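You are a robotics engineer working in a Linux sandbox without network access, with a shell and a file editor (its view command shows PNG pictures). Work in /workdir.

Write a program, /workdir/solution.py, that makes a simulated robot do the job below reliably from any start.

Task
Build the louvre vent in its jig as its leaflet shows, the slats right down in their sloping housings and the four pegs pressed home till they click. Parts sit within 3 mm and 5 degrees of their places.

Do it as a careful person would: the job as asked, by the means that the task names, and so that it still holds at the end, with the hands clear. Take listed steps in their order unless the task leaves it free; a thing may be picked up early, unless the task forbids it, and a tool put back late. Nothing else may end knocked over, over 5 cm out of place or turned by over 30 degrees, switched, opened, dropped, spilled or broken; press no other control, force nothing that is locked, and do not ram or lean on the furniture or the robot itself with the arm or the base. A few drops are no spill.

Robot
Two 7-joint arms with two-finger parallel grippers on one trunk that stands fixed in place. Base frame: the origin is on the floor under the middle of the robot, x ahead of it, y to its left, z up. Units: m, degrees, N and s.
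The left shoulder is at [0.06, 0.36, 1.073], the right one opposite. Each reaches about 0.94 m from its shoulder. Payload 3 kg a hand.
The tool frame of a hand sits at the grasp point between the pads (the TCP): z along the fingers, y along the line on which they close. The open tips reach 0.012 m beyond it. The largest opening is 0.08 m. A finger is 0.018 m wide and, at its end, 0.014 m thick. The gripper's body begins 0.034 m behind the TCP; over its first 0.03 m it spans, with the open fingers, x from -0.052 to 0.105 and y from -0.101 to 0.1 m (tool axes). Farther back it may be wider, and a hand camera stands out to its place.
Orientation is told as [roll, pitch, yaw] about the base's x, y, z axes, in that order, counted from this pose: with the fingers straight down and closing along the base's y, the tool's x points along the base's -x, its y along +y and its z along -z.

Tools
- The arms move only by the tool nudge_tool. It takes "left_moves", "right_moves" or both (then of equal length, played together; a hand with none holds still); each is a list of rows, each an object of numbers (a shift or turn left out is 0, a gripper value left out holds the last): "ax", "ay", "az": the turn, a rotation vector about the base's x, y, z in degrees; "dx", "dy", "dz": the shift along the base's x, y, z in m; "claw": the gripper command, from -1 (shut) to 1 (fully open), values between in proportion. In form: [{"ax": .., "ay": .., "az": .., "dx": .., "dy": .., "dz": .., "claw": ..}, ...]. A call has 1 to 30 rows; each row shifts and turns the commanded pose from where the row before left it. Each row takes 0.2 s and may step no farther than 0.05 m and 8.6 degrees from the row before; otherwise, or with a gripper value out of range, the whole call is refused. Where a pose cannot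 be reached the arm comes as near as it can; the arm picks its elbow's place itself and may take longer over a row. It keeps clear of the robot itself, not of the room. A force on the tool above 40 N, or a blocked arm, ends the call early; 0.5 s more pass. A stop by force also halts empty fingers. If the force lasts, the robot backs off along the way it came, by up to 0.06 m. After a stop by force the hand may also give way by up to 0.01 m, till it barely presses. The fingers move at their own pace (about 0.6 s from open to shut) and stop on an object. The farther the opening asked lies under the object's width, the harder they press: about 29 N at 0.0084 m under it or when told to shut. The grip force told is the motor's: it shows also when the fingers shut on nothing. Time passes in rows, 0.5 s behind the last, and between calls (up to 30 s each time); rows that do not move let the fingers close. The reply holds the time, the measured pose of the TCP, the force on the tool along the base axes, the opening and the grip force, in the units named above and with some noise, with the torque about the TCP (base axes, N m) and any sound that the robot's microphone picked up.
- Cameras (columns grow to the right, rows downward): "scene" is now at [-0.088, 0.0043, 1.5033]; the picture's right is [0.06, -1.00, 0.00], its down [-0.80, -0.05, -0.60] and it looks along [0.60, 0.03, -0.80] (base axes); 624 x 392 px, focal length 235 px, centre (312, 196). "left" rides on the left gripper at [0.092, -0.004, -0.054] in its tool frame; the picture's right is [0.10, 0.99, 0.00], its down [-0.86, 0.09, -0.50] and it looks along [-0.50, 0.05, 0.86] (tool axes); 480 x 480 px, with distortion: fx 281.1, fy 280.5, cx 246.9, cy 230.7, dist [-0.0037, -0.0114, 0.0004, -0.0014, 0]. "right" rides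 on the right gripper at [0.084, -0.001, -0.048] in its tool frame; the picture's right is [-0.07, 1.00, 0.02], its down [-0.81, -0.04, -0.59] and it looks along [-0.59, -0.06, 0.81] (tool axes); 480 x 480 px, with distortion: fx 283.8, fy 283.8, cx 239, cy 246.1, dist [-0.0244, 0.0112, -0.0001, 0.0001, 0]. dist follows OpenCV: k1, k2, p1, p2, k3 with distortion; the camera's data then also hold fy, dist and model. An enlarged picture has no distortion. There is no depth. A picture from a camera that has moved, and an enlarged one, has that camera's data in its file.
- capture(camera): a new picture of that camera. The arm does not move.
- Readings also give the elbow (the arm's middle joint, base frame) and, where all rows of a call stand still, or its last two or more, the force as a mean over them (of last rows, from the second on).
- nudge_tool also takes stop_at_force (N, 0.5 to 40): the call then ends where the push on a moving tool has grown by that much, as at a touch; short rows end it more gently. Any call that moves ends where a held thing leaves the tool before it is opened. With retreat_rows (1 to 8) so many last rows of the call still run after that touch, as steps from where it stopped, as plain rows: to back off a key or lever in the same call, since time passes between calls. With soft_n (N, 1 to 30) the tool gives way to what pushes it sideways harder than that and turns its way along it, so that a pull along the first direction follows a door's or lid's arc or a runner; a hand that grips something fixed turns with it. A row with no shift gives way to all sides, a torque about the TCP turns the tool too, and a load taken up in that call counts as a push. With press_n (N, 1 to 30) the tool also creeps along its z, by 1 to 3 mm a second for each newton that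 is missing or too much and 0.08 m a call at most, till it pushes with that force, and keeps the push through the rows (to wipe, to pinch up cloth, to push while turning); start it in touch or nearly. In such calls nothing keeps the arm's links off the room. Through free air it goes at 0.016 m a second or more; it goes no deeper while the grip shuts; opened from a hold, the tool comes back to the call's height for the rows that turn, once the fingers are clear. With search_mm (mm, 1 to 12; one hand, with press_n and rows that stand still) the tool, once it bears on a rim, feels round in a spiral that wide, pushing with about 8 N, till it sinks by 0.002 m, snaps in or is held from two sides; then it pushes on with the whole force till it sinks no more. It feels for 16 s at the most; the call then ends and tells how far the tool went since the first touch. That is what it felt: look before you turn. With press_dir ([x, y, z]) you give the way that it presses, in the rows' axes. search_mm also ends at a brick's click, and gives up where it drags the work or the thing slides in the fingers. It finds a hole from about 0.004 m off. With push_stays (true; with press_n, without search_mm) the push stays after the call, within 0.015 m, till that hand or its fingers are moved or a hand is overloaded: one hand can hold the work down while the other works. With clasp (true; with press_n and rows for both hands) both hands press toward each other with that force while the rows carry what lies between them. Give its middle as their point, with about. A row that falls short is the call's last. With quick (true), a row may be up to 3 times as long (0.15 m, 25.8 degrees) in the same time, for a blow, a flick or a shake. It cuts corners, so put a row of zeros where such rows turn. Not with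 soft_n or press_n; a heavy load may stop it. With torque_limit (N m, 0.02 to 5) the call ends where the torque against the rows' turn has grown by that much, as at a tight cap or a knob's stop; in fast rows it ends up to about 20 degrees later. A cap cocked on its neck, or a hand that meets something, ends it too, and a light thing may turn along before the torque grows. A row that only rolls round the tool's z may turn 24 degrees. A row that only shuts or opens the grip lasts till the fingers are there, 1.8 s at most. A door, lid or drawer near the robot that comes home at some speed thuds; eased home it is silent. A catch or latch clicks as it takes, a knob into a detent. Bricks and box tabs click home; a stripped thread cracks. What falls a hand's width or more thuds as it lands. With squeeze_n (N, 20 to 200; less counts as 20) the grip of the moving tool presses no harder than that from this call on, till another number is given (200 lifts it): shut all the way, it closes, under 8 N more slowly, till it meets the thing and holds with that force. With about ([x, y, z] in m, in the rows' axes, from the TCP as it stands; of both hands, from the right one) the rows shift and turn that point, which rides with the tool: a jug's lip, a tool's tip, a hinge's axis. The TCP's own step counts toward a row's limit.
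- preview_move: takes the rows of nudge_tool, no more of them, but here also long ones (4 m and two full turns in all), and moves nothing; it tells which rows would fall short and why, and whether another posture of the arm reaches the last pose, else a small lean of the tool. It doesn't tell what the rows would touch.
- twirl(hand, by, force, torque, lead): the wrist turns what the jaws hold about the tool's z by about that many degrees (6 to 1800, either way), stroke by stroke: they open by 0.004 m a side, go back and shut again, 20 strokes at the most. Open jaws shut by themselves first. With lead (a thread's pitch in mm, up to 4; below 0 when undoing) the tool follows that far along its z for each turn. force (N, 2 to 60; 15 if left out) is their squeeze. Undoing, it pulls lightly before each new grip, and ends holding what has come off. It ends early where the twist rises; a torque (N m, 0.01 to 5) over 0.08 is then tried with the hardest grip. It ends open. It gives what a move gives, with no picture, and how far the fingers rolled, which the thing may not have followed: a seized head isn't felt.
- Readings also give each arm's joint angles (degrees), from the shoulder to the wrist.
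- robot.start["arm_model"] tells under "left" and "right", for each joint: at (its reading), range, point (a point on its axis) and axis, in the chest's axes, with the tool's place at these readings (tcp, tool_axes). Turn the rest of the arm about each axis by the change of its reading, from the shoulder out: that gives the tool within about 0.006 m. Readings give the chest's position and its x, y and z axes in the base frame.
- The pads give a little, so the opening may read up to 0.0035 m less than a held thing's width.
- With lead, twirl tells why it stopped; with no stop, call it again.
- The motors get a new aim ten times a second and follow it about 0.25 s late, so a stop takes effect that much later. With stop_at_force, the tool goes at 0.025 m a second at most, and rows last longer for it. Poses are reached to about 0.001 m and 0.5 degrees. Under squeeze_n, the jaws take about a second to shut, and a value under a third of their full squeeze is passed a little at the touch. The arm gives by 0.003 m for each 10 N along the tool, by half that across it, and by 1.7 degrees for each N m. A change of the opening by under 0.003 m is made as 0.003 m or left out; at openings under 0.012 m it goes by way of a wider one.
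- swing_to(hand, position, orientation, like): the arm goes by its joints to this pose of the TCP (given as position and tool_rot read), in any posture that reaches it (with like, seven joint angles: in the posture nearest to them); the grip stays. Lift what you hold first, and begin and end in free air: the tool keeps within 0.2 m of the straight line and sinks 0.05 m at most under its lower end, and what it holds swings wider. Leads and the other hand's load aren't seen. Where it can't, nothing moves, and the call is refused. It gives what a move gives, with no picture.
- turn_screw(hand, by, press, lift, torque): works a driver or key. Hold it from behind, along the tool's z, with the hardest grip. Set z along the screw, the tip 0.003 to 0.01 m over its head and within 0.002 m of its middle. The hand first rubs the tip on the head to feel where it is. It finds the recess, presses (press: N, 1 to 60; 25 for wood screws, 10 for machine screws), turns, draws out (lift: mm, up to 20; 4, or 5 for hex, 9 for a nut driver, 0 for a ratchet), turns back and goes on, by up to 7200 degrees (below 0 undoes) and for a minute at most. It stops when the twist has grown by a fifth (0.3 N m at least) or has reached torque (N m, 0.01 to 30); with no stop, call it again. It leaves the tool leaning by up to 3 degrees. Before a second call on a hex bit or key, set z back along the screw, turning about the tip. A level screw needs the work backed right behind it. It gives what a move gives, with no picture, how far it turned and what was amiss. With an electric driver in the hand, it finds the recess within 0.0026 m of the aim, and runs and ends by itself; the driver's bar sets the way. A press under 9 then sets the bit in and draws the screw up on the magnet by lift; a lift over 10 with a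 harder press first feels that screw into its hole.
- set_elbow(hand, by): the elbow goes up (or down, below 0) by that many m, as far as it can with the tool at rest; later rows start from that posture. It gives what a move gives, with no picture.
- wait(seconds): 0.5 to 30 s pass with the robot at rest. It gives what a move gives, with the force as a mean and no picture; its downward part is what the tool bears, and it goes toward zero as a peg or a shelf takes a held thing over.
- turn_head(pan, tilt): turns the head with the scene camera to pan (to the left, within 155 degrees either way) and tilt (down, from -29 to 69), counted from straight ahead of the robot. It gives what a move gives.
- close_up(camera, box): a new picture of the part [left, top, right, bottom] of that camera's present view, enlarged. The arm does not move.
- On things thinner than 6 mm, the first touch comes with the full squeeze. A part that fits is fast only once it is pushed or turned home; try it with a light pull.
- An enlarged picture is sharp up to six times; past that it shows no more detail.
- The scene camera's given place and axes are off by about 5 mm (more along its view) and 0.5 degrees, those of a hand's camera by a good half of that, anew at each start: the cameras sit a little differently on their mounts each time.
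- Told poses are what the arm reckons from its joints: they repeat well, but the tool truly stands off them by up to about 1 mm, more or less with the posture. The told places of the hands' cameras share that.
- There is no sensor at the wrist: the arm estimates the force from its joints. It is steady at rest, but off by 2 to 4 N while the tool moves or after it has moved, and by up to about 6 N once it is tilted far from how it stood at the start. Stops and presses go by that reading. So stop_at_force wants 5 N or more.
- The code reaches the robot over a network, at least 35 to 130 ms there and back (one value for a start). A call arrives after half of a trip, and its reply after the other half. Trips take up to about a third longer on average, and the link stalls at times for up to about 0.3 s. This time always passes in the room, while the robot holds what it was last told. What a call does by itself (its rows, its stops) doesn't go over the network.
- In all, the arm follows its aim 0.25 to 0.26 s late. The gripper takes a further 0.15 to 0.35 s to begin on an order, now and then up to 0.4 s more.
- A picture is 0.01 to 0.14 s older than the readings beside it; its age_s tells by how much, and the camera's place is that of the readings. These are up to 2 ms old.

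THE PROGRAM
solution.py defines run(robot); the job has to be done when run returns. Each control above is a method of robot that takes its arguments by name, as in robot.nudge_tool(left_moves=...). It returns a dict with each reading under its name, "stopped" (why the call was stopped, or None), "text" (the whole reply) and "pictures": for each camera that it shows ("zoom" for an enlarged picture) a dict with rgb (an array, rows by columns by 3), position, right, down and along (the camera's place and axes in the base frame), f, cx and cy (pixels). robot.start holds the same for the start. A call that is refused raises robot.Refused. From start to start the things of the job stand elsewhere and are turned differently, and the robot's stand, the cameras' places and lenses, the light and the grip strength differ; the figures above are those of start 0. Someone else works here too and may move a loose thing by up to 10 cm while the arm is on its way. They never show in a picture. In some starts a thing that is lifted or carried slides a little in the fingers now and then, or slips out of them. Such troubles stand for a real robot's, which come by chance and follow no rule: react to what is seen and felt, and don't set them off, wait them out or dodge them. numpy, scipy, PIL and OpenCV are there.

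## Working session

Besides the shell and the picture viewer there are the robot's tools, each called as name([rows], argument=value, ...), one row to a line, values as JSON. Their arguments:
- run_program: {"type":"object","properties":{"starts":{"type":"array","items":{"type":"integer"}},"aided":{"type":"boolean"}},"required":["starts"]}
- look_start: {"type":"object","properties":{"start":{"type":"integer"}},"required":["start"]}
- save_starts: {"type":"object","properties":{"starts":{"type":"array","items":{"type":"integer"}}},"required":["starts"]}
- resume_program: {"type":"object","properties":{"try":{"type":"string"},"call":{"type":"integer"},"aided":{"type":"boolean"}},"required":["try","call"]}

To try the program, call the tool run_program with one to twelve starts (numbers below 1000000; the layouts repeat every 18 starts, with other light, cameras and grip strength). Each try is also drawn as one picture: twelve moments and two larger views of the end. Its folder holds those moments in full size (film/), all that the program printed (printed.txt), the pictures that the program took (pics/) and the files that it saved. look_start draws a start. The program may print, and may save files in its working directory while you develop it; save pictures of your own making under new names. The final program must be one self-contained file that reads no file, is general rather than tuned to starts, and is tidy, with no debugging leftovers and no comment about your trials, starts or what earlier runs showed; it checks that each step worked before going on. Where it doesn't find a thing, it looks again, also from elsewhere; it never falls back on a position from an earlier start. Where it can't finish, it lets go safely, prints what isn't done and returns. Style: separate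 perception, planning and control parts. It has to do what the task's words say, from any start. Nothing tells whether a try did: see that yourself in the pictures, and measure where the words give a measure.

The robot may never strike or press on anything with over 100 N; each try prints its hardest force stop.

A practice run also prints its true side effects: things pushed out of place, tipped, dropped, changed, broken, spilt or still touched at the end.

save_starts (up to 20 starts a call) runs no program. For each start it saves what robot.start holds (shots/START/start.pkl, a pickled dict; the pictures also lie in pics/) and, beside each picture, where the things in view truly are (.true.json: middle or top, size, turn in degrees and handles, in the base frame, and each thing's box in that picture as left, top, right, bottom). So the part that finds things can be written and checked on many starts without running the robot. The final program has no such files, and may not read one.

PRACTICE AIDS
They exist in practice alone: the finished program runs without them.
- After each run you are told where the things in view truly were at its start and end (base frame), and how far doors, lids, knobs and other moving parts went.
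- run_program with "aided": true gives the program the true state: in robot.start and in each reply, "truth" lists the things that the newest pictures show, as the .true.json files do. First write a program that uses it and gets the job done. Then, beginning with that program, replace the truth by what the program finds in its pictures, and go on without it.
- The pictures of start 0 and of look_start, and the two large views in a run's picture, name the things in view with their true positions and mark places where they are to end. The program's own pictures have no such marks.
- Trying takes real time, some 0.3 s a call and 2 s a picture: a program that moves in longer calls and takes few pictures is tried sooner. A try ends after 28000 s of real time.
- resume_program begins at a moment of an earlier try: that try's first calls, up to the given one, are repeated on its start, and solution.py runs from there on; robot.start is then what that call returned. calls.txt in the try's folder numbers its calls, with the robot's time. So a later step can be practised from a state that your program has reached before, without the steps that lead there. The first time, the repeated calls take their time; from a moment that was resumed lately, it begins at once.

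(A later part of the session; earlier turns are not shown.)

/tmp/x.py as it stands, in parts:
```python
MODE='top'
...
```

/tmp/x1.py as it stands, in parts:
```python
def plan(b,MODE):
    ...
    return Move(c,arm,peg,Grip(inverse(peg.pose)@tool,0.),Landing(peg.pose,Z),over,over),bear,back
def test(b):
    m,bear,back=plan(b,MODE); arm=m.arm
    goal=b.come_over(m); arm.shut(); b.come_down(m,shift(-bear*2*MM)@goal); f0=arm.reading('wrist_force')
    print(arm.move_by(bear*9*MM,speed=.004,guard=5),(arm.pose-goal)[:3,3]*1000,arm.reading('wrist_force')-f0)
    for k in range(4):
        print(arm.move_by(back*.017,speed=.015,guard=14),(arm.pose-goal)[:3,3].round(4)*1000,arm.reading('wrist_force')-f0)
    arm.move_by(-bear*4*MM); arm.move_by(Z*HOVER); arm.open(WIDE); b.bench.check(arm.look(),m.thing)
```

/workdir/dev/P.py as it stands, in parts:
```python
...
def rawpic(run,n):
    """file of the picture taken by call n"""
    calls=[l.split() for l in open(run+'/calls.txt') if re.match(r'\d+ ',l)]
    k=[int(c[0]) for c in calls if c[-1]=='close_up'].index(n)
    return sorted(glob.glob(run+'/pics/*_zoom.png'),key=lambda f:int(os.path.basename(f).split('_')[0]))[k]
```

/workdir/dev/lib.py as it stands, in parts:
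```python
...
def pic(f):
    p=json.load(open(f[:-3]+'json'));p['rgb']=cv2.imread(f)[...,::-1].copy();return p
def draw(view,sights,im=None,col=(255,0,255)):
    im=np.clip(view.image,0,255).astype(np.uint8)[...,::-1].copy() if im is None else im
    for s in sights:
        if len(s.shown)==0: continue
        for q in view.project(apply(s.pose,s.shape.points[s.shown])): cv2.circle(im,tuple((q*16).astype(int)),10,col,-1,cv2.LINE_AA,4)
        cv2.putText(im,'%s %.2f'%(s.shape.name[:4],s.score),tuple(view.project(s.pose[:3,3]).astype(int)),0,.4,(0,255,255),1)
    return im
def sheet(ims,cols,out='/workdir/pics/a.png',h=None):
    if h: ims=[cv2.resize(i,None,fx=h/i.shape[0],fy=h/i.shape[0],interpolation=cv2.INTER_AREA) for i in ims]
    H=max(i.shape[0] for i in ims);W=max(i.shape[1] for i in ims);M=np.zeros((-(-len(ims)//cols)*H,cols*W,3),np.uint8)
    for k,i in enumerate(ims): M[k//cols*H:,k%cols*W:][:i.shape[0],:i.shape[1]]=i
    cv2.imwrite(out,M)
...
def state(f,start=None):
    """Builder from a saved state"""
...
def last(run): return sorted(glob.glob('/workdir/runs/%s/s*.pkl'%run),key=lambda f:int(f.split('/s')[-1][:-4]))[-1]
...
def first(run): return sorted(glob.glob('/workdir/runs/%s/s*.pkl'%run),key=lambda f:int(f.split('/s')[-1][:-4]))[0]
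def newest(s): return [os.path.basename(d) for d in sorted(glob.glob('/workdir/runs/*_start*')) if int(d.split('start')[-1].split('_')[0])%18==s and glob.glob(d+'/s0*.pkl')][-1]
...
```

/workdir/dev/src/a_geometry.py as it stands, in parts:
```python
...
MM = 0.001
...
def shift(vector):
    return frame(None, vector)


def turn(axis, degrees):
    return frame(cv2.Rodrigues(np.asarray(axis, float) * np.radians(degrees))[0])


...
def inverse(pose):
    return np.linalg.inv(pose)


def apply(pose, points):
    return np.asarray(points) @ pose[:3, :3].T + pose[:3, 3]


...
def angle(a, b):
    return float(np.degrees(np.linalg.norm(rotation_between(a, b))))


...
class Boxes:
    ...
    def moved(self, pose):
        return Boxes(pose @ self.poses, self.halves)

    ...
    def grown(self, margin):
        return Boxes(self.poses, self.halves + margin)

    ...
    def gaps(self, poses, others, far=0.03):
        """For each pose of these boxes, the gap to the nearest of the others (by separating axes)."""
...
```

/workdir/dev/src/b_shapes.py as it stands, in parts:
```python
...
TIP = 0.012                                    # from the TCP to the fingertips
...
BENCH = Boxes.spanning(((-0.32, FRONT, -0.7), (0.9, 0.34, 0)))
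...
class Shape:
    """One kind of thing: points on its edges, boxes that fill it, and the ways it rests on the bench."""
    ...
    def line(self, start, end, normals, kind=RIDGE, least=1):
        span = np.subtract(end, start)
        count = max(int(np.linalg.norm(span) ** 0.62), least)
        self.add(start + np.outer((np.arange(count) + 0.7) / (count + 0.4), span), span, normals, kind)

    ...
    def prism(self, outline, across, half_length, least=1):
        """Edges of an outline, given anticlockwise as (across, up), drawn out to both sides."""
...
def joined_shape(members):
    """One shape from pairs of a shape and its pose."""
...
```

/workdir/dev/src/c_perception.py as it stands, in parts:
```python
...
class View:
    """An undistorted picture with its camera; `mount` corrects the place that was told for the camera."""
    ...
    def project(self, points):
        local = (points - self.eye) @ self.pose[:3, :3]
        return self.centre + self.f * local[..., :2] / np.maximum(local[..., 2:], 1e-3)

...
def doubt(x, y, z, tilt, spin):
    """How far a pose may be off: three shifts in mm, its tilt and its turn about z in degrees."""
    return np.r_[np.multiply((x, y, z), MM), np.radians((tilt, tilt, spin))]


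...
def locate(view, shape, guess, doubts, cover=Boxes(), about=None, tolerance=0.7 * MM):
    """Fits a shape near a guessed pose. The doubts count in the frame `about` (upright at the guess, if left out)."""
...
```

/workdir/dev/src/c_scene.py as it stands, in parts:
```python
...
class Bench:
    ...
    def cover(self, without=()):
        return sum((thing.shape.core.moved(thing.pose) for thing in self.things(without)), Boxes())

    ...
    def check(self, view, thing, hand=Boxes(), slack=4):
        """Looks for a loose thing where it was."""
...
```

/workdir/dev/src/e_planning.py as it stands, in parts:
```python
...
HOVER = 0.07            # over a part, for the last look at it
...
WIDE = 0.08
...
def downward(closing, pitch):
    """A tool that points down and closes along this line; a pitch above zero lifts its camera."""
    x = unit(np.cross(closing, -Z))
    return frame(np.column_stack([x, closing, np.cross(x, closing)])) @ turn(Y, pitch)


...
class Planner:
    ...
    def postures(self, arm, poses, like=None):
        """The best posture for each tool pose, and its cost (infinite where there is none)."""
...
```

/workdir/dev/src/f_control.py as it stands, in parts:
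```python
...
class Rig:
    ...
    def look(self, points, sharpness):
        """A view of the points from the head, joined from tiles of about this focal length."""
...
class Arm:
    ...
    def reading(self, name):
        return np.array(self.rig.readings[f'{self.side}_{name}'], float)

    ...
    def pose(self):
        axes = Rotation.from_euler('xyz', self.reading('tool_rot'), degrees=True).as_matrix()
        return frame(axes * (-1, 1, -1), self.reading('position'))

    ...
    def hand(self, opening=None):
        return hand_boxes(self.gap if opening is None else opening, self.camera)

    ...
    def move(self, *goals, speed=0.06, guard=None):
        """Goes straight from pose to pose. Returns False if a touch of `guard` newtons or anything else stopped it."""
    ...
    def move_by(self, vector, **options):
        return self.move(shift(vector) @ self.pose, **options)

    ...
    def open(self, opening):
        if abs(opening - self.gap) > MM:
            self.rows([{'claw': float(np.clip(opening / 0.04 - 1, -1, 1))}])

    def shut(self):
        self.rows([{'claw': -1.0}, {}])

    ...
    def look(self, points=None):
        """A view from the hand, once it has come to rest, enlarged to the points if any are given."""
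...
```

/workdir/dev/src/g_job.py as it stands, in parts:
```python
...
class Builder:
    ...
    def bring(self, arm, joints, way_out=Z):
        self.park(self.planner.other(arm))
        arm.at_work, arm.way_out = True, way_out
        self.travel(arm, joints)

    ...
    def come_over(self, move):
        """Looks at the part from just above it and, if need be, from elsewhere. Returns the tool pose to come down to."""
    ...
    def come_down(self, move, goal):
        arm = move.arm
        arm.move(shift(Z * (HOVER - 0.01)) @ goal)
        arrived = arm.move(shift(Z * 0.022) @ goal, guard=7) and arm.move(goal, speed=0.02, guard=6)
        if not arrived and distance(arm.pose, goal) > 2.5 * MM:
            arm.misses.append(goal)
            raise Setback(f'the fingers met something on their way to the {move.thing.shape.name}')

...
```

resume_program(try="029_start7", call=644, aided=true)

```text
start 7: the program ran to its end; ended at 1050 s after 21 calls; force stops 0; side effects: none; picture: runs/030_start7/film.png
truly, at the start (base frame, m): left stile middle [0.453, 0.109, 0.735], turned 168.0 degrees; lapped rail middle [0.363, -0.067, 0.735], turned -32.0 degrees; right stile middle [0.341, 0.161, 0.735], turned 177.0 degrees; lapped rail middle [0.662, -0.083, 0.735], turned 178.0 degrees; cedar slat middle [0.816, 0.061, 0.739], turned -2.0 degrees; cedar slat middle [0.818, 0.123, 0.739], turned -4.0 degrees; cedar slat middle [0.819, 0.149, 0.739], turned -2.0 degrees; cedar slat middle [0.821, 0.193, 0.739], turned -2.0 degrees; oak peg middle [0.682, -0.037, 0.721], turned -107.0 degrees; oak peg middle [0.742, -0.032, 0.721], turned 89.0 degrees; oak peg middle [0.812, -0.075, 0.721], turned -91.0 degrees; oak peg middle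 [0.867, 0.016, 0.721], turned -54.0 degrees; louvre vent leaflet middle [0.61, 0.323, 0.85], turned -2.0 degrees; manifold leaflet middle [0.618, 0.546, 0.85], turned 178.0 degrees; brass bathroom bolt middle [0.925, -0.044, 0.737], turned -14.0 degrees
truly, at the end (base frame, m): left stile middle [0.532, 0.107, 0.747], turned -2.0 degrees; lapped rail middle [0.6, 0.014, 0.747], turned -2.0 degrees; right stile middle [0.673, 0.102, 0.748], turned -2.0 degrees; lapped rail middle [0.606, 0.196, 0.747], turned 178.0 degrees; cedar slat middle [0.605, 0.155, 0.75], turned -2.0 degrees; cedar slat middle [0.602, 0.087, 0.75], turned -2.0 degrees; cedar slat middle [0.604, 0.121, 0.75], turned -2.0 degrees; cedar slat middle [0.6, 0.054, 0.75], turned -2.0 degrees; oak peg middle [0.67, 0.011, 0.757], turned -52.0 degrees; oak peg middle [0.536, 0.198, 0.757], turned -136.0 degrees; oak peg middle [0.677, 0.193, 0.757], turned -81.0 degrees; oak peg middle [0.869, 0.017, 0.721], turned -53.0 degrees; brass bathroom bolt middle [0.925, -0.044, 0.737], turned -14.0 degrees; brass thumbturn middle [0.941, 0.157, 0.736], turned -9.0 degrees; silver tubular latch middle [1.011, -0.044, 0.737], turned -4.0 degrees; brass lever middle [1.034, 0.126, 0.747], turned -2.0 degrees
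left 62 3.958982772343331 [-20  33   6  10]
right 0 inf [-40  12   0   0]
False [-0.45067196 -0.39323611 -2.07302883] [-0.6  0.3  1.2]
True [-17.3   1.2  -2.7] [-0.3 -1.  -2.1]
True [-34.3   1.4  -2.5] [ 0.3 -0.4 -1.1]
True [-50.9   1.8  -2.1] [-0.4  0.6 -2.9]
True [-67.5   3.   -1.8] [ 1.   0.1 -2.1]
left 1
```

```bash
cd /workdir && cat > dev/TT <<'E'
#!/usr/bin/env python3
# TT word [xmin] : truth changes (base frame, mm) in the newest try
import json,sys,glob
d=sorted(glob.glob('/workdir/runs/*/truth.jsonl'))[-1]; last=set(); o=[]
for l in open(d):
    n,t=json.loads(l)
    now={'%d %d %d y%d t%d'%(*[round(v*1000) for v in x['centre']],x['yaw'],x.get('tilt',0)) for x in t if sys.argv[1] in x['name'] and x['centre'][0]>float((sys.argv+[0])[2])}
    if now-last: o.append('#%d '%n+' & '.join(sorted(now-last)))
    last|=now
print('; '.join(o))
E
chmod +x dev/TT; dev/TT peg .7; tail -4 runs/030_start7/calls.txt | tr '\n' ';'; cat runs/030_start7/log.txt | cut -c1-100
sed -i "s/^    for k in range(4):/    arm.move_by(bear*(2 if MODE=='top' else 1.2)*MM,speed=.004); print(arm.reading('wrist_force')-f0)\n    for k in range(4):/" /tmp/x1.py; (echo "MODE='side'"; cat /tmp/x1.py) > /tmp/x.py; dev/RS 029_start7 644 /tmp/x.py
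```

```text
#645 867 16 721 y-54 t85; #656 868 16 722 y-80 t90; #657 869 17 721 y-53 t85
662 1047.4 s nudge_tool;663 1048.8 s nudge_tool;664 1050.0 s wait;665 1050.1 s close_up;   #656 nudge_tool row 10 (left hand): F changed by as much as was asked; the  []
2332 ../solution.py
call 644
```

resume_program(try="029_start7", call=644, aided=true)

```text
start 7: the program ran to its end; ended at 1030 s after 9 calls; force stops 0; side effects: the hand isn't clear of louvre peg3; picture: runs/031_start7/film.png
truly, at the start (base frame, m): left stile middle [0.453, 0.109, 0.735], turned 168.0 degrees; lapped rail middle [0.363, -0.067, 0.735], turned -32.0 degrees; right stile middle [0.341, 0.161, 0.735], turned 177.0 degrees; lapped rail middle [0.662, -0.083, 0.735], turned 178.0 degrees; cedar slat middle [0.816, 0.061, 0.739], turned -2.0 degrees; cedar slat middle [0.818, 0.123, 0.739], turned -4.0 degrees; cedar slat middle [0.819, 0.149, 0.739], turned -2.0 degrees; cedar slat middle [0.821, 0.193, 0.739], turned -2.0 degrees; oak peg middle [0.682, -0.037, 0.721], turned -107.0 degrees; oak peg middle [0.742, -0.032, 0.721], turned 89.0 degrees; oak peg middle [0.812, -0.075, 0.721], turned -91.0 degrees; oak peg middle [0.867, 0.016, 0.721], turned -54.0 degrees; louvre vent leaflet middle [0.61, 0.323, 0.85], turned -2.0 degrees; manifold leaflet middle [0.618, 0.546, 0.85], turned 178.0 degrees; brass bathroom bolt middle [0.925, -0.044, 0.737], turned -14.0 degrees
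truly, at the end (base frame, m): left stile middle [0.532, 0.107, 0.747], turned -2.0 degrees; lapped rail middle [0.6, 0.014, 0.747], turned -2.0 degrees; right stile middle [0.673, 0.102, 0.748], turned -2.0 degrees; lapped rail middle [0.606, 0.196, 0.747], turned 178.0 degrees; cedar slat middle [0.605, 0.155, 0.75], turned -2.0 degrees; cedar slat middle [0.602, 0.087, 0.75], turned -2.0 degrees; cedar slat middle [0.604, 0.121, 0.75], turned -2.0 degrees; cedar slat middle [0.6, 0.054, 0.75], turned -2.0 degrees; oak peg middle [0.67, 0.011, 0.757], turned -52.0 degrees; oak peg middle [0.536, 0.198, 0.757], turned -136.0 degrees; oak peg middle [0.677, 0.193, 0.757], turned -81.0 degrees; oak peg middle [0.867, 0.016, 0.721], turned -54.0 degrees; brass bathroom bolt middle [0.925, -0.044, 0.737], turned -14.0 degrees; brass thumbturn middle [0.941, 0.157, 0.736], turned -9.0 degrees; silver tubular latch middle [1.011, -0.044, 0.737], turned -4.0 degrees; brass lever middle [1.034, 0.126, 0.747], turned -2.0 degrees
left 76 3.8627552582920255 [ 0 28  6  4]
right 0 inf [-40  12   0  -4]
Stopped the fingers met something on their way to the peg
left 1
```

```bash
cd /workdir && dev/TT peg .7
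```

```text
#645 867 16 721 y-54 t85
```

```bash
cd /workdir && cut -c1-150 runs/031_start7/log.txt; dev/R <<'E'
exec(open('/tmp/x1.py').read())
b=state(S('029_start7',644));B=b.bench;m,_,_=plan(b,'side');goal=m.thing.pose@m.grip.pose;a=b.arms[0];H=inverse(B.jig.pose)
for l in list(open('/workdir/runs/031_start7/truth.jsonl'))[-4:]:
    n,t=json.loads(l);p=np.array(t[-1]['poses'][0]);print(n,(p-goal)[:3,3]*1000,round(angle(p,goal),1),np.round(t[-1]['joints'][0]))
h=a.hand(0.)
for name,o in (('block',B.fixtures['block'].solid),('clutter',B.clutter),('peg',m.thing.solid),('bench',BENCH.moved(B.jig.pose))): print(name,[round(h[[i]].gaps(p,o)[0]*1000,1) for i in range(len(h.poses))])
E
```

```text
   #653 nudge_tool row 6 (left hand): F changed by as much as was asked; the c []
left 76 3.8627552582920255 [ 0 28  6  4]
right 0 inf [-40  12   0  -4]
650 [-0.086 -0.344 69.86 ] 0.2 [  23.   68.   -2.   61.   -8.   24. -150.]
651 [ 1.914  1.956 61.16 ] 0.6 [  23.   69.   -1.   60.   -8.   23. -152.]
652 [ 0.614  1.156 20.86 ] 0.2 [  23.   75.   -2.   54.   -9.   22. -150.]
653 [0.414 1.756 6.96 ] 0.3 [  23.   78.   -2.   52.   -9.   22. -150.]
block [np.float64(30.0), np.float64(30.0), np.float64(7.5), np.float64(26.4), np.float64(14.3), np.float64(9.1), np.float64(19.9), np.float64(17.0), np.float64(13.0), np.float64(10.5), np.float64(30.0), np.float64(30.0), np.float64(30.0), np.float64(30.0), np.float64(30.0)]
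clutter [np.float64(30.0), np.float64(30.0), np.float64(30.0), np.float64(30.0), np.float64(30.0), np.float64(30.0), np.float64(10.9), np.float64(27.8), np.float64(30.0), np.float64(30.0), np.float64(8.5), np.float64(26.1), np.float64(30.0), np.float64(30.0), np.float64(30.0)]
peg [np.float64(30.0), np.float64(30.0), np.float64(30.0), np.float64(30.0), np.float64(30.0), np.float64(30.0), np.float64(3.0), np.float64(12.3), np.float64(18.3), np.float64(30.0), np.float64(17.1), np.float64(23.5), np.float64(25.8), np.float64(30.0), np.float64(30.0)]
bench [np.float64(30.0), np.float64(30.0), np.float64(30.0), np.float64(30.0), np.float64(30.0), np.float64(30.0), np.float64(9.2), np.float64(25.0), np.float64(29.8), np.float64(30.0), np.float64(7.7), np.float64(23.1), np.float64(27.4), np.float64(30.0), np.float64(30.0)]
```

```bash
cd /workdir && ls runs/031_start7 runs/031_start7/film; sed -i "s/^    goal=b.come_over(m); arm.shut(); b.come_down.*/    goal=b.come_over(m); arm.shut(); g2=shift(-bear*2*MM)@goal; arm.move(shift(Z*.022)@g2)\n    for h in (12,9,7,5,3,0):\n        ok=arm.move(shift(Z*h*MM)@g2,speed=.005,guard=8); b.rig.call('wait',seconds=.5); print(h,ok,(arm.pose-g2)[:3,3].round(4)*1000,arm.reading('wrist_force'),arm.reading('ft_torque'))\n        if not ok or arm.reading('wrist_force')[2]>8: break\n    cv2.imwrite('z.jpg',b.rig.look(Boxes(arm.pose,(.1,.1,.1)).corners(),1400).image[...,::-1]); f0=arm.reading('wrist_force')/" /tmp/x1.py;  (echo "MODE='side'"; cat /tmp/x1.py) > /tmp/x.py; dev/RS 029_start7 644 /tmp/x.py
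```

```text
runs/031_start7:
calls.txt
film
film.png
log.txt
pics
printed.txt
solution.py
truth.jsonl
v649.jpg

runs/031_start7/film:
00_1011s.png
01_1011s.png
02_1011s.png
03_1011s.png
04_1011s.png
05_1011s.png
06_1030s.png
07_1030s.png
08_1030s.png
09_1030s.png
10_1030s.png
11_1030s.png
2336 ../solution.py
call 644
```

resume_program(try="029_start7", call=644, aided=true)

```text
start 7: the program ran to its end; ended at 1056 s after 29 calls; force stops 0; side effects: none; picture: runs/032_start7/film.png
truly, at the start (base frame, m): left stile middle [0.453, 0.109, 0.735], turned 168.0 degrees; lapped rail middle [0.363, -0.067, 0.735], turned -32.0 degrees; right stile middle [0.341, 0.161, 0.735], turned 177.0 degrees; lapped rail middle [0.662, -0.083, 0.735], turned 178.0 degrees; cedar slat middle [0.816, 0.061, 0.739], turned -2.0 degrees; cedar slat middle [0.818, 0.123, 0.739], turned -4.0 degrees; cedar slat middle [0.819, 0.149, 0.739], turned -2.0 degrees; cedar slat middle [0.821, 0.193, 0.739], turned -2.0 degrees; oak peg middle [0.682, -0.037, 0.721], turned -107.0 degrees; oak peg middle [0.742, -0.032, 0.721], turned 89.0 degrees; oak peg middle [0.812, -0.075, 0.721], turned -91.0 degrees; oak peg middle [0.867, 0.016, 0.721], turned -54.0 degrees; louvre vent leaflet middle [0.61, 0.323, 0.85], turned -2.0 degrees; manifold leaflet middle [0.618, 0.546, 0.85], turned 178.0 degrees; brass bathroom bolt middle [0.925, -0.044, 0.737], turned -14.0 degrees
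truly, at the end (base frame, m): left stile middle [0.532, 0.107, 0.747], turned -2.0 degrees; lapped rail middle [0.6, 0.014, 0.747], turned -2.0 degrees; right stile middle [0.673, 0.102, 0.748], turned -2.0 degrees; lapped rail middle [0.606, 0.196, 0.747], turned 178.0 degrees; cedar slat middle [0.605, 0.155, 0.75], turned -2.0 degrees; cedar slat middle [0.602, 0.087, 0.75], turned -2.0 degrees; cedar slat middle [0.604, 0.121, 0.75], turned -2.0 degrees; cedar slat middle [0.6, 0.054, 0.75], turned -2.0 degrees; oak peg middle [0.67, 0.011, 0.757], turned -52.0 degrees; oak peg middle [0.536, 0.198, 0.757], turned -136.0 degrees; oak peg middle [0.677, 0.193, 0.757], turned -81.0 degrees; oak peg middle [0.867, 0.016, 0.721], turned -54.0 degrees; brass bathroom bolt middle [0.925, -0.044, 0.737], turned -14.0 degrees; brass thumbturn middle [0.941, 0.157, 0.736], turned -9.0 degrees; silver tubular latch middle [1.011, -0.044, 0.737], turned -4.0 degrees; brass lever middle [1.034, 0.126, 0.747], turned -2.0 degrees
left 76 3.8627552582920255 [ 0 28  6  4]
right 0 inf [-40  12   0  -4]
12 True [ 0.3 -0.1 12.8] [-0.6  1.1  2.3] [0.11 0.17 0.02]
9 True [0.2 0.1 8.7] [-0.4 -0.2  1.8] [0.21 0.09 0.03]
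7 True [-0.1  0.2  7.5] [-0.6 -0.5  2. ] [ 0.28 -0.01  0.12]
5 True [0.  0.1 7.4] [-3.2  0.7  5.7] [ 0.34 -0.03  0.07]
3 False [ 0.  -0.   7.3] [-0.2 -0.5  2.2] [0.2  0.05 0.1 ]
[ WARN:0@13.983] global loadsave.cpp:1063 imwrite_ Unsupported depth image for selected encoder is fallbacked to CV_8U.
False [ 0.10436969 -1.73748567  7.18423442] [-0.3 -2.9 -0.9]
[-0.5 -1.2 -0.2]
True [-17.   -2.    6.6] [ 0.1 -1.  -0.8]
True [-33.5  -1.    6.5] [-1.3 -0.6  0. ]
True [-51.   -0.6   6.8] [ 0.9 -1.5  0. ]
True [-67.2  -0.7   7.2] [ 2.2 -0.2 -1.1]
left 1
```

```bash
cd /workdir && dev/TT peg .7
```

```text
#645 867 16 721 y-54 t85
```

```bash
cd /workdir && ls runs/032_start7/film; dev/R <<'E'
z=cv2.imread('/workdir/runs/032_start7/z.jpg');f=sorted(glob.glob('/workdir/runs/032_start7/film/*'));a=cv2.imread(sorted(glob.glob('/workdir/runs/031_start7/film/*'))[-1]);print(z.shape,a.shape)
sheet([z,a,V('032_start7',649)],3,h=450)
E
```

```text
00_1011s.png
01_1011s.png
02_1011s.png
03_1011s.png
04_1011s.png
05_1011s.png
06_1056s.png
07_1056s.png
08_1056s.png
09_1056s.png
10_1056s.png
11_1056s.png
(392, 624, 3) (400, 640, 3)
```

View /workdir/pics/a.png

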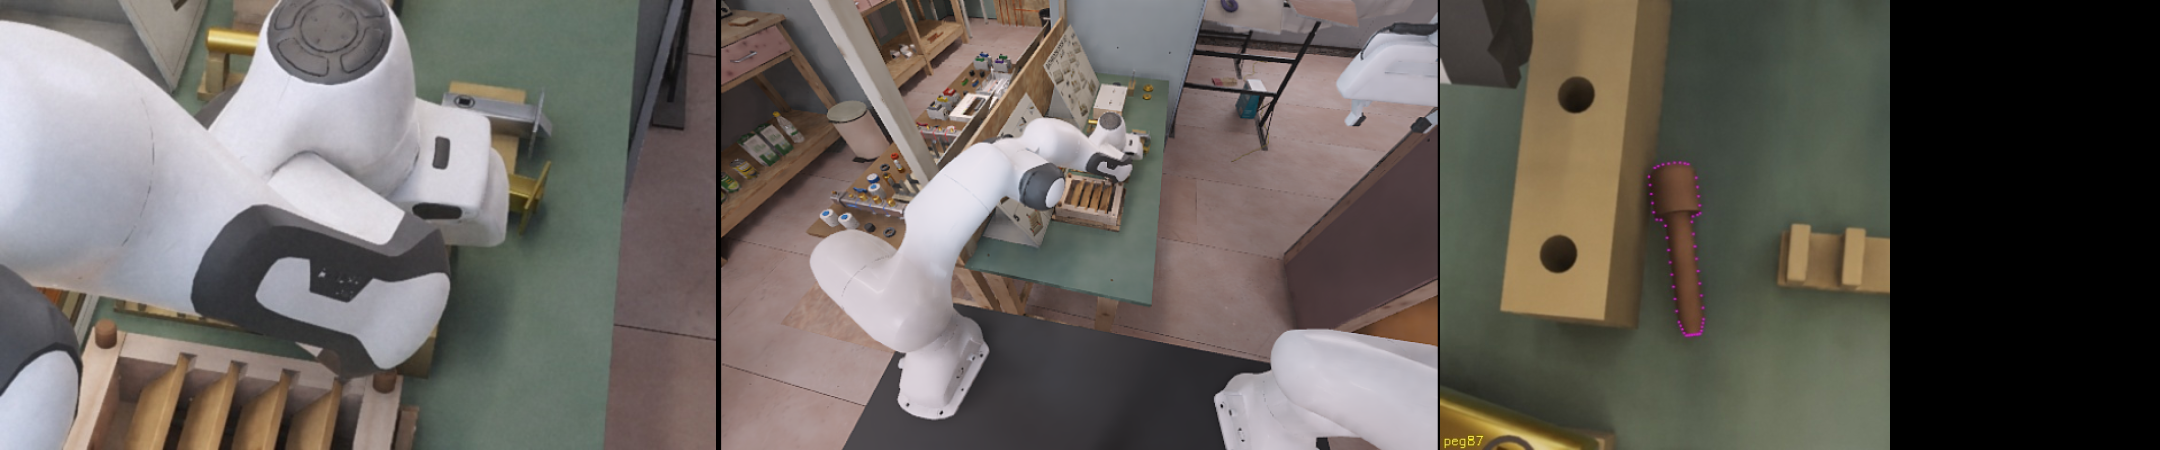

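```bash
cd /workdir && cat dev/P.py | head -20; dev/R <<'E'
ims=[]
for run,sn,n in (('029_start12',268,275),):
  b=state(last(run));B=b.bench;p=rawpic(run,n);print(B.scale)
  v=View(p,b.arms[0].mount)
  for z in (5,12):
    g=np.stack(np.meshgrid(np.arange(-60,120,.125),np.arange(145,185,.125)),-1)
    for dx in (0,100):
      pts=apply(B.jig.pose,np.dstack([g[...,1]+dx,g[...,0],g[...,0]*0+z*B.scale])*MM)
      im=cv2.remap(v.image,v.project(pts).astype(np.float32),None,cv2.INTER_CUBIC)[...,::-1];im=np.clip(im*1.7,0,255).astype(np.uint8).copy()
      for y in range(-60,120,10): cv2.line(im,((y+60)*8,0),((y+60)*8,12),(255,255,255));cv2.putText(im,str(y),((y+60)*8+2,24),0,.4,(255,255,255))
      for x in range(150,185,5): cv2.line(im,(0,(x-145)*8),(12,(x-145)*8),(255,255,255));cv2.putText(im,str(x+dx),(14,(x-145)*8+4),0,.4,(255,255,255))
      ims.append(im)
sheet(ims,1)
for s in range(18):
  try: b=state(first(newest(s)));B=b.bench;H=inverse(B.jig.pose);print(s,round(B.scale,3),((H@B.fixtures['block'].pose)[:2,3]*1000).round(1),sorted(round((H@t.pose)[1,3]*1000) for t in B.loose if t.shape.name=='slat'),end='; ')
  except Exception as e: pass
E
```

```text
import glob,os,re
def rawpic(run,n):
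    """file of the picture taken by call n"""
    calls=[l.split() for l in open(run+'/calls.txt') if re.match(r'\d+ ',l)]
    k=[int(c[0]) for c in calls if c[-1]=='close_up'].index(n)
    return sorted(glob.glob(run+'/pics/*_zoom.png'),key=lambda f:int(os.path.basename(f).split('_')[0]))[k]Traceback (most recent call last):
  File "/tmp/r8164.py", line 4, in <module>
    b=state(last(run));B=b.bench;p=rawpic(run,n);print(B.scale)
                                   ~~~~~~^^^^^^^
  File "/workdir/dev/P.py", line 4, in rawpic
    calls=[l.split() for l in open(run+'/calls.txt') if re.match(r'\d+ ',l)]
                              ~~~~^^^^^^^^^^^^^^^^^^
FileNotFoundError: [Errno 2] No such file or directory: '029_start12/calls.txt'
```

View /workdir/pics/a.png

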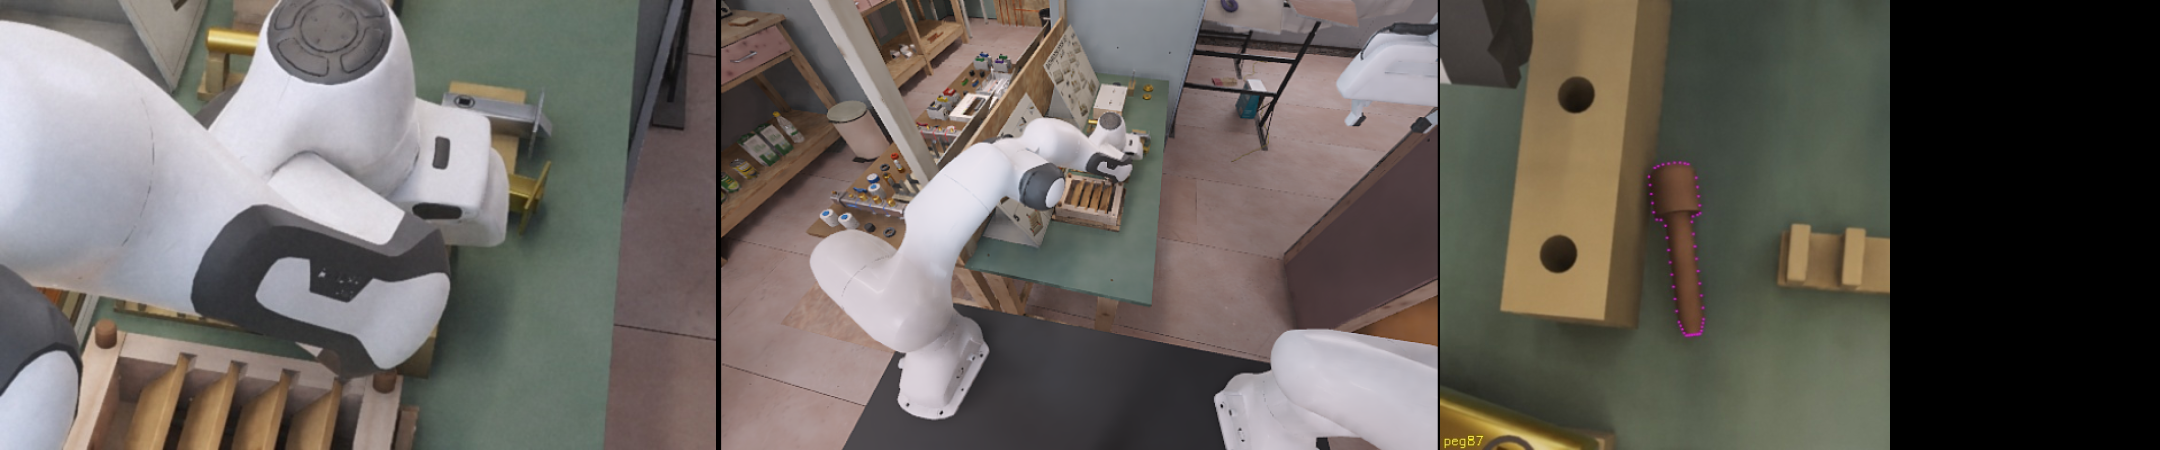

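```bash
cd /workdir && cat >> dev/lib.py <<'E'
def hview(run,n,b=None):
    """hand view taken at (my) call n, with the mount of the arm at work"""
    import re
    b=b or state(last(run));d='/workdir/runs/'+run
    k=n-(sum(int(m)<n for m in re.findall(r'#(\d+) \w+ was refused',open(d+'/log.txt').read())) if run<'030' else 0)
    p=pic(rawpic(d,k));t=[json.loads(l) for l in open(d+'/truth.jsonl')];t=[x for m,x in t if m<=n][-1][-1]
    i=int(np.argmin([np.linalg.norm(np.array(q)[:3,3]-p['position']) for q in t['poses']]));a=b.arms[i]
    v=View(p,a.mount);v.hand=a.hand(t['gaps'][i])[5:-1].grown(MM).moved(np.array(t['poses'][i]));return v
E
dev/R <<'E'
for s in range(18):
  try: b=state(first(newest(s)));B=b.bench;H=inverse(B.jig.pose);print(s,round(B.scale,3),((H@B.fixtures['block'].pose)[:2,3]*1000).round(1),sorted(round((H@t.pose)[1,3]*1000) for t in B.loose if t.shape.name=='slat'),end='; ')
  except Exception as e: pass
def rack(scale,bx=50,hw=6,hl=75,base=5,pitch=42,inner=4.5,outer=8.5,top=13,tw=6):
    solid=[((x-hw,-hl,0),(x+hw,hl,base)) for x in (-bx,bx)]+[((x-tw,k*pitch+s*inner,base),(x+tw,k*pitch+s*outer,top)) for x in (-bx,bx) for k in (-1.5,-.5,.5,1.5) for s in (1,-1)]
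    sh=Shape('rack',scale,solid);parts=[]
    for p,h in zip(sh.solid.poses,sh.solid.halves/sh.unit):
        q=Shape('b',scale,[(-h,h)]);q.prism([(-h[1],-h[2]),(h[1],-h[2]),(h[1],h[2]),(-h[1],h[2])],Y,h[0]);parts.append((q,p))
    return joined_shape(parts)
vs=[]
for run,n in (('029_start12',275),('029_start5',731),('029_start5',751),('029_start7',644),('029_start7',665),('029_start7',715),('029_start5',754)):
    b=state(last(run));vs.append((hview(run,n,b),b.bench))
def fit(P): return [locate(v,rack(B.scale,**P),B.jig.pose@shift((.215,.03,0)),doubt(1.5,1.5,.7,.2,.4),B.cover()+v.hand) for v,B in vs]
P=dict(bx=50,hw=6,hl=75,base=5,pitch=42,inner=4.5,outer=8.5,top=13,tw=6)
for step in (2,1,.5,.5,.25):
    for k in P: P=max((dict(P,**{k:P[k]+d*step}) for d in (0,-1,1)),key=lambda P:sum(s.score for s in fit(P)))
r=fit(P);print('\n',P,[(round(s.score,2),((inverse(B.jig.pose)@s.pose)[:3,3]*1000).round(1).tolist()) for s,(v,B) in zip(r,vs)])
sheet([draw(v,[s]) for s,(v,B) in zip(r,vs)][3:6],3)
E
```

```text
0 0.998 [ 214.5 -104.9] [-16, 22, 51, 94]; 1 1.034 [ 214.9 -105. ] [-37, 7, 52, 96]; 2 1.037 [ 214.7 -104.8] [-67, 7, 52, 97]; 3 1.005 [ 214.7 -105. ] [-35, 24, 51, 76]; 4 0.974 [ 214.4 -104.9] [-53, 8, 50, 78]; 5 1.01 [ 214.8 -104.8] [-35, 8, 51, 95]; 6 1.018 [ 214.6 -105. ] [-36, 24, 52, 95]; 7 1.026 [ 214.8 -105.2] [-37, 26, 52, 96]; 8 0.95 [ 214.9 -105. ] [-31, 17, 50, 91]; 9 1.062 [ 214.5 -104.8] [-39, 7, 53, 98]; 10 0.98 [ 215.3 -105.2] [-34, 8, 51, 92]; 11 0.945 [ 214.9 -104.8] [-31, 10, 50, 91]; 12 1.035 [ 214.3 -105.1] [-60, 7, 52, 96]; 13 1.056 [ 214.8 -104.7] [-38, -8, 52, 81]; 14 1.006 [ 215.1 -105.2] [-18, 26, 51, 94]; 
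 {'bx': 50.0, 'hw': 8.0, 'hl': 74.5, 'base': 4.75, 'pitch': 43.0, 'inner': 5.0, 'outer': 10.0, 'top': 13.5, 'tw': 8.0} [(np.float64(0.63), [214.9, 30.3, 0.2]), (np.float64(0.87), [214.6, 28.9, -0.1]), (np.float64(0.82), [214.6, 29.1, -0.4]), (np.float64(0.89), [214.1, 29.8, -0.0]), (np.float64(0.89), [214.8, 28.8, 0.7]), (np.float64(0.85), [213.9, 29.7, 0.2]), (np.float64(0.8), [214.7, 29.0, -0.4])]
```

View /workdir/pics/a.png

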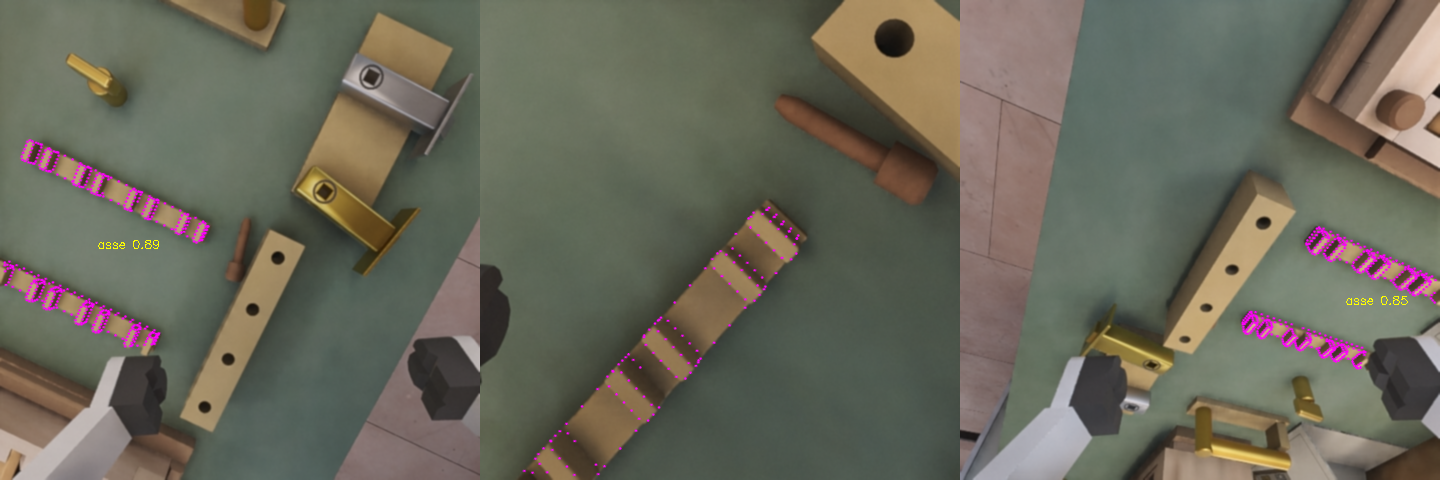

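```bash
cd /workdir && python3 - <<'E'
s=open('/tmp/x1.py').read()
s=s[:s.index('def test')]+'''def test(b):
    b.bench.clutter=b.bench.clutter.moved(shift(Z*.008))
    m,bear,back=plan(b,MODE); arm=m.arm
    goal=b.come_over(m); arm.shut(); b.come_down(m,shift(-bear*2*MM)@goal); f0=arm.reading('wrist_force')
    print(arm.move_by(bear*9*MM,speed=.004,guard=5),(arm.pose-goal)[:3,3]*1000,arm.reading('wrist_force')-f0)
    arm.move_by(bear*(2 if MODE=='top' else 1.2)*MM,speed=.004); print(arm.reading('wrist_force')-f0)
    for k in range(4):
        print(arm.move_by(back*.017,speed=.015,guard=14),(arm.pose-goal)[:3,3].round(4)*1000,arm.reading('wrist_force')-f0)
    arm.move_by(-bear*4*MM); arm.move_by(Z*HOVER); arm.open(WIDE); b.bench.check(arm.look(),m.thing)
'''
open('/tmp/x1.py','w').write(s.replace('Z*18*u','Z*16*u'))
E
(echo "MODE='top'"; cat /tmp/x1.py) > /tmp/x.py; dev/RS 029_start7 644 /tmp/x.py
```

```text
2333 ../solution.py
call 644
```

resume_program(try="029_start7", call=644, aided=true)

```text
start 7: the program ran to its end; ended at 1047 s after 20 calls; force stops 0; side effects: none; picture: runs/033_start7/film.png
truly, at the start (base frame, m): left stile middle [0.453, 0.109, 0.735], turned 168.0 degrees; lapped rail middle [0.363, -0.067, 0.735], turned -32.0 degrees; right stile middle [0.341, 0.161, 0.735], turned 177.0 degrees; lapped rail middle [0.662, -0.083, 0.735], turned 178.0 degrees; cedar slat middle [0.816, 0.061, 0.739], turned -2.0 degrees; cedar slat middle [0.818, 0.123, 0.739], turned -4.0 degrees; cedar slat middle [0.819, 0.149, 0.739], turned -2.0 degrees; cedar slat middle [0.821, 0.193, 0.739], turned -2.0 degrees; oak peg middle [0.682, -0.037, 0.721], turned -107.0 degrees; oak peg middle [0.742, -0.032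, 0.721], turned 89.0 degrees; oak peg middle [0.812, -0.075, 0.721], turned -91.0 degrees; oak peg middle [0.867, 0.016, 0.721], turned -54.0 degrees; louvre vent leaflet middle [0.61, 0.323, 0.85], turned -2.0 degrees; manifold leaflet middle [0.618, 0.546, 0.85], turned 178.0 degrees; brass bathroom bolt middle [0.925, -0.044, 0.737], turned -14.0 degrees
truly, at the end (base frame, m): left stile middle [0.532, 0.107, 0.747], turned -2.0 degrees; lapped rail middle [0.6, 0.014, 0.747], turned -2.0 degrees; right stile middle [0.673, 0.102, 0.748], turned -2.0 degrees; lapped rail middle [0.606, 0.196, 0.747], turned 178.0 degrees; cedar slat middle [0.605, 0.155, 0.75], turned -2.0 degrees; cedar slat middle [0.602, 0.087, 0.75], turned -2.0 degrees; cedar slat middle [0.604, 0.121, 0.75], turned -2.0 degrees; cedar slat middle [0.6, 0.054, 0.75], turned -2.0 degrees; oak peg middle [0.67, 0.011, 0.757], turned -52.0 degrees; oak peg middle [0.536, 0.198, 0.757], turned -136.0 degrees; oak peg middle [0.677, 0.193, 0.757], turned -81.0 degrees; oak peg middle [0.866, 0.024, 0.721], turned 104.0 degrees; brass bathroom bolt middle [0.925, -0.044, 0.737], turned -14.0 degrees; brass thumbturn middle [0.941, 0.157, 0.736], turned -9.0 degrees; silver tubular latch middle [1.011, -0.044, 0.737], turned -4.0 degrees; brass lever middle [1.034, 0.126, 0.747], turned -2.0 degrees
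left 63 3.751965545731208 [-20  33   6  10]
right 0 inf [-40  12   0   0]
False [ 0.34255821 -0.28700449 -0.99242572] [0.  0.6 0.3]
[-1.  -0.1  3. ]
True [-16.4   1.3  -3.4] [ 1.1 -1.2 -0.4]
True [-32.6   1.2  -3.4] [ 1.1  0.1 -0.7]
True [-49.4   2.   -3.6] [ 2.4 -1.8 -0.7]
True [-66.7   2.5  -3.3] [ 1.7 -2.6 -0.9]
left 1
```

```bash
cd /workdir && dev/TT peg .7
```

```text
#645 867 16 721 y-54 t85; #654 868 16 721 y-59 t85; #655 867 16 721 y-65 t87; #656 866 24 721 y104 t84
```

```bash
cd /workdir && grep -H "PLAN.* w0" runs/0[12][0-8]*/log.txt runs/019*/log.txt | cut -c6-150 | head -20; grep -n -A22 "def drag" runs/025_start1/solution.py | tail -24 | cut -c1-150
```

```text
022_start4/log.txt:#500 PLAN 3s right peg [0.25, -0.14] -> [0.27, -0.14] cost 8.12 grip [-18.0, -6.0, 15.0] w0 s0 tilts [22, 22] rise 0
022_start6/log.txt:#520 PLAN 5s left peg [0.17, -0.07] -> [0.13, -0.06] cost 4.26 grip [-19.0, 5.0, 19.0] w0 s0 tilts [0, 0] rise 0
025_start1/log.txt:#468 PLAN 7s left peg [0.11, -0.14] -> [0.16, -0.17] cost 1.12 grip [-19.0, -0.0, 20.0] w0 s0 tilts [0, 0] rise 0
025_start1/log.txt:#604 PLAN 7s left peg [0.26, -0.14] -> [0.19, -0.16] cost 2.8 grip [-22.0, 8.0, 21.0] w0 s0 tilts [24, 24] rise 0
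025_start1/log.txt:#628 PLAN 7s left peg [0.26, -0.14] -> [0.2, -0.16] cost 3.01 grip [-22.0, 8.0, 21.0] w0 s0 tilts [24, 24] rise 0
025_start2/log.txt:#531 PLAN 8s left peg [0.33, -0.06] -> [0.31, -0.05] cost 7.62 grip [-18.0, 0.0, -6.0] w0 s0 tilts [24, 24] rise 0
025_start2/log.txt:#559 PLAN 6s left peg [0.33, -0.06] -> [0.32, -0.06] cost 10.78 grip [-18.0, 0.0, -6.0] w0 s0 tilts [24, 24] rise 0
025_start2/log.txt:#569 PLAN 8s left peg [0.32, -0.06] -> [0.31, -0.05] cost 5.87 grip [-18.0, 0.0, -6.0] w0 s0 tilts [24, 24] rise 0
025_start5/log.txt:#458 PLAN 16s right peg [0.25, -0.17] -> [0.21, -0.15] cost 5.32 grip [-22.0, 0.0, 20.0] w0 s0 tilts [36, 36] rise 0
025_start5/log.txt:#478 PLAN 16s right peg [0.25, -0.16] -> [0.2, -0.15] cost 5.23 grip [-22.0, 0.0, 20.0] w0 s0 tilts [36, 36] rise 0
025_start5/log.txt:#498 PLAN 15s right peg [0.24, -0.16] -> [0.21, -0.15] cost 5.45 grip [-22.0, 0.0, 20.0] w0 s0 tilts [36, 36] rise 0
025_start5/log.txt:#573 PLAN 13s left peg [0.32, -0.03] -> [0.33, 0.02] cost 5.98 grip [-22.0, -0.0, 20.0] w0 s0 tilts [36, 36] rise 0
025_start5/log.txt:#599 PLAN 14s left peg [0.32, -0.03] -> [0.32, 0.02] cost 5.47 grip [-22.0, -3.0, 20.0] w0 s0 tilts [24, 24] rise 0
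025_start5/log.txt:#623 PLAN 12s right peg [0.27, -0.13] -> [0.22, -0.13] cost 23.41 grip [-19.0, 6.0, -2.0] w0 s0 tilts [36, 36] rise 0
025_start5/log.txt:#631 PLAN 7s left peg [0.22, -0.13] -> [0.13, -0.13] cost 3.0 grip [-21.0, 6.0, 20.0] w0 s0 tilts [12, 12] rise 0
025_start5/log.txt:#645 PLAN 14s left peg [0.23, -0.13] -> [0.14, -0.13] cost 4.49 grip [-20.0, 6.0, 27.0] w0 s0 tilts [12, 12] rise 0
025_start5/log.txt:#677 PLAN 5s left peg [0.29, -0.03] -> [0.31, -0.07] cost 7.96 grip [-22.0, -3.0, 18.0] w0 s0 tilts [24, 24] rise 0
--
1776:    def drag(self, move):
1777-        """Draws a part along the bench under the shut fingertips."""
1778-        arm, stroke = move.arm, (move.landing.pose - move.thing.pose)[:3, 3]
1779-        goal = self.come_over(move)
1780-        arm.shut()
1781-        arm.move(shift(Z * 8 * MM) @ goal, guard=7)
1782-        if arm.move(shift(-Z * 5 * MM) @ goal, speed=0.008, guard=5) or distance(arm.pose, goal) > 4 * MM:
1783-            raise Setback(f'the fingertips did not come to rest on the {move.thing.shape.name}')
1784-        arm.wipe(stroke, 6)
1785-        arm.move_by(Z * HOVER)
1786-        move.thing.pose = shift(stroke) @ move.thing.pose
1787-
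1788-    def take(self, move):
1789-        """Grips a part and lifts it."""
1790-        arm, thing, grip, bench = move.arm, move.thing, move.grip, self.bench
1791-        goal = self.come_over(move)
1792-        opening = self.planner.opening_for(arm, goal, grip.approach.width, Z, bench.obstacles([thing]))
1793-        arm.open(opening)
1794-        arm.move(shift(Z * (HOVER - 0.01)) @ goal)
1795-        arrived = arm.move(shift(Z * 0.022) @ goal, guard=7) and arm.move(goal, speed=0.02, guard=6)
1796-        if not arrived and distance(arm.pose, goal) > 2.5 * MM:
1797-            raise Setback(f'the fingers met something on their way to the {thing.shape.name}')
1798-        arm.shut()
```

```bash
cd /workdir && cat > /tmp/x.py <<'E'
def test(b):
    B,P=b.bench,b.planner; arm=b.arms[0]; blk=B.fixtures['block']; h=blk.shape.half; K=blk.pose
    def at(x,y,z,pitch=0,roll=0): return K@shift((x,y,h[2]+z))@turn(X,roll)@downward(-Y,pitch)@shift(-Z*TIP)
    def tip(): return apply(inverse(K)@arm.pose,Z*TIP)
    x0=-h[0]+.015
    c,j=P.postures(arm,at(x0,0,.05)[None]); b.bring(arm,j[0]); arm.shut()
    o=[]
    for pitch,roll in ((0,0),(15,0),(35,0),(50,0),(0,-12),(0,-25),(0,0)):
        arm.move(at(x0,0,.014,pitch,roll)); arm.move(at(x0,0,-.004,pitch,roll),speed=.005,guard=6); o.append((pitch,roll,round((tip()[2]-h[2])*1000,1))); arm.move_by(Z*.012)
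    print('top',np.array(o).tolist())
    for name,start,end,i in (('thick',(x0,-h[1]-.028),(x0,-h[1]),1),('width',(-h[0]-.016,0),(-h[0],0),0)):
        o=[]; arm.move(at(*start,.012))
        for d in (1.5,3,5,8,12,17,23,30):
            arm.move(at(*start,-d*MM)); arm.move(at(*end,-d*MM),speed=.005,guard=6); t=tip(); o.append((round((h[2]-t[2])*1000,1),round((-t[i]-h[i])*1000,1))); arm.move(at(*start,-d*MM))
        print(name,np.array(o).tolist()); arm.move(at(*start,.012))
E
dev/RS 029_start7 644 /tmp/x.py
```

```text
2319 ../solution.py
call 644
```

resume_program(try="029_start7", call=644)

```text
start 7: the program ran to its end; ended at 1267 s after 154 calls; force stops 0; side effects: none; picture: runs/034_start7/film.png
truly, at the start (base frame, m): left stile middle [0.453, 0.109, 0.735], turned 168.0 degrees; lapped rail middle [0.363, -0.067, 0.735], turned -32.0 degrees; right stile middle [0.341, 0.161, 0.735], turned 177.0 degrees; lapped rail middle [0.662, -0.083, 0.735], turned 178.0 degrees; cedar slat middle [0.816, 0.061, 0.739], turned -2.0 degrees; cedar slat middle [0.818, 0.123, 0.739], turned -4.0 degrees; cedar slat middle [0.819, 0.149, 0.739], turned -2.0 degrees; cedar slat middle [0.821, 0.193, 0.739], turned -2.0 degrees; oak peg middle [0.682, -0.037, 0.721], turned -107.0 degrees; oak peg middle [0.742, -0.032, 0.721], turned 89.0 degrees; oak peg middle [0.812, -0.075, 0.721], turned -91.0 degrees; oak peg middle [0.867, 0.016, 0.721], turned -54.0 degrees; louvre vent leaflet middle [0.61, 0.323, 0.85], turned -2.0 degrees; manifold leaflet middle [0.618, 0.546, 0.85], turned 178.0 degrees; brass bathroom bolt middle [0.925, -0.044, 0.737], turned -14.0 degrees
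truly, at the end (base frame, m): left stile middle [0.532, 0.107, 0.747], turned -2.0 degrees; lapped rail middle [0.6, 0.014, 0.747], turned -2.0 degrees; right stile middle [0.673, 0.102, 0.748], turned -2.0 degrees; lapped rail middle [0.606, 0.196, 0.747], turned 178.0 degrees; cedar slat middle [0.605, 0.155, 0.75], turned -2.0 degrees; cedar slat middle [0.602, 0.087, 0.75], turned -2.0 degrees; cedar slat middle [0.604, 0.121, 0.75], turned -2.0 degrees; cedar slat middle [0.6, 0.054, 0.75], turned -2.0 degrees; oak peg middle [0.67, 0.011, 0.757], turned -52.0 degrees; oak peg middle [0.536, 0.198, 0.757], turned -136.0 degrees; oak peg middle [0.677, 0.193, 0.757], turned -81.0 degrees; oak peg middle [0.867, 0.016, 0.721], turned -54.0 degrees; brass bathroom bolt middle [0.925, -0.044, 0.737], turned -14.0 degrees; brass thumbturn middle [0.941, 0.157, 0.736], turned -9.0 degrees; silver tubular latch middle [1.011, -0.044, 0.737], turned -4.0 degrees; brass lever middle [1.034, 0.126, 0.747], turned -2.0 degrees
top [[0.0, 0.0, 38.3], [15.0, 0.0, 39.7], [35.0, 0.0, 44.8], [50.0, 0.0, 53.6], [0.0, -12.0, 51.5], [0.0, -25.0, 56.6], [0.0, 0.0, 52.2]]
thick [[-50.8, 19.2], [-41.6, 20.6], [-32.2, 21.7], [-25.2, 22.9], [-21.1, 23.9], [-18.1, 23.7], [-14.1, 25.4], [-4.7, 25.6]]
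width [[-5.7, -96.7], [-5.5, -95.5], [-5.8, -96.3], [-6.4, -94.7], [-5.1, -95.1], [-4.1, -94.8], [-2.3, -95.2], [-0.8, -95.7]]
left 1
```

```bash
cd /workdir && sed -i 's/K=blk.pose$/K=frame(B.jig.pose[:3,:3],blk.pose[:3,3])/' /tmp/x.py; dev/RS 029_start7 644 /tmp/x.py
```

```text
2319 ../solution.py
call 644
```

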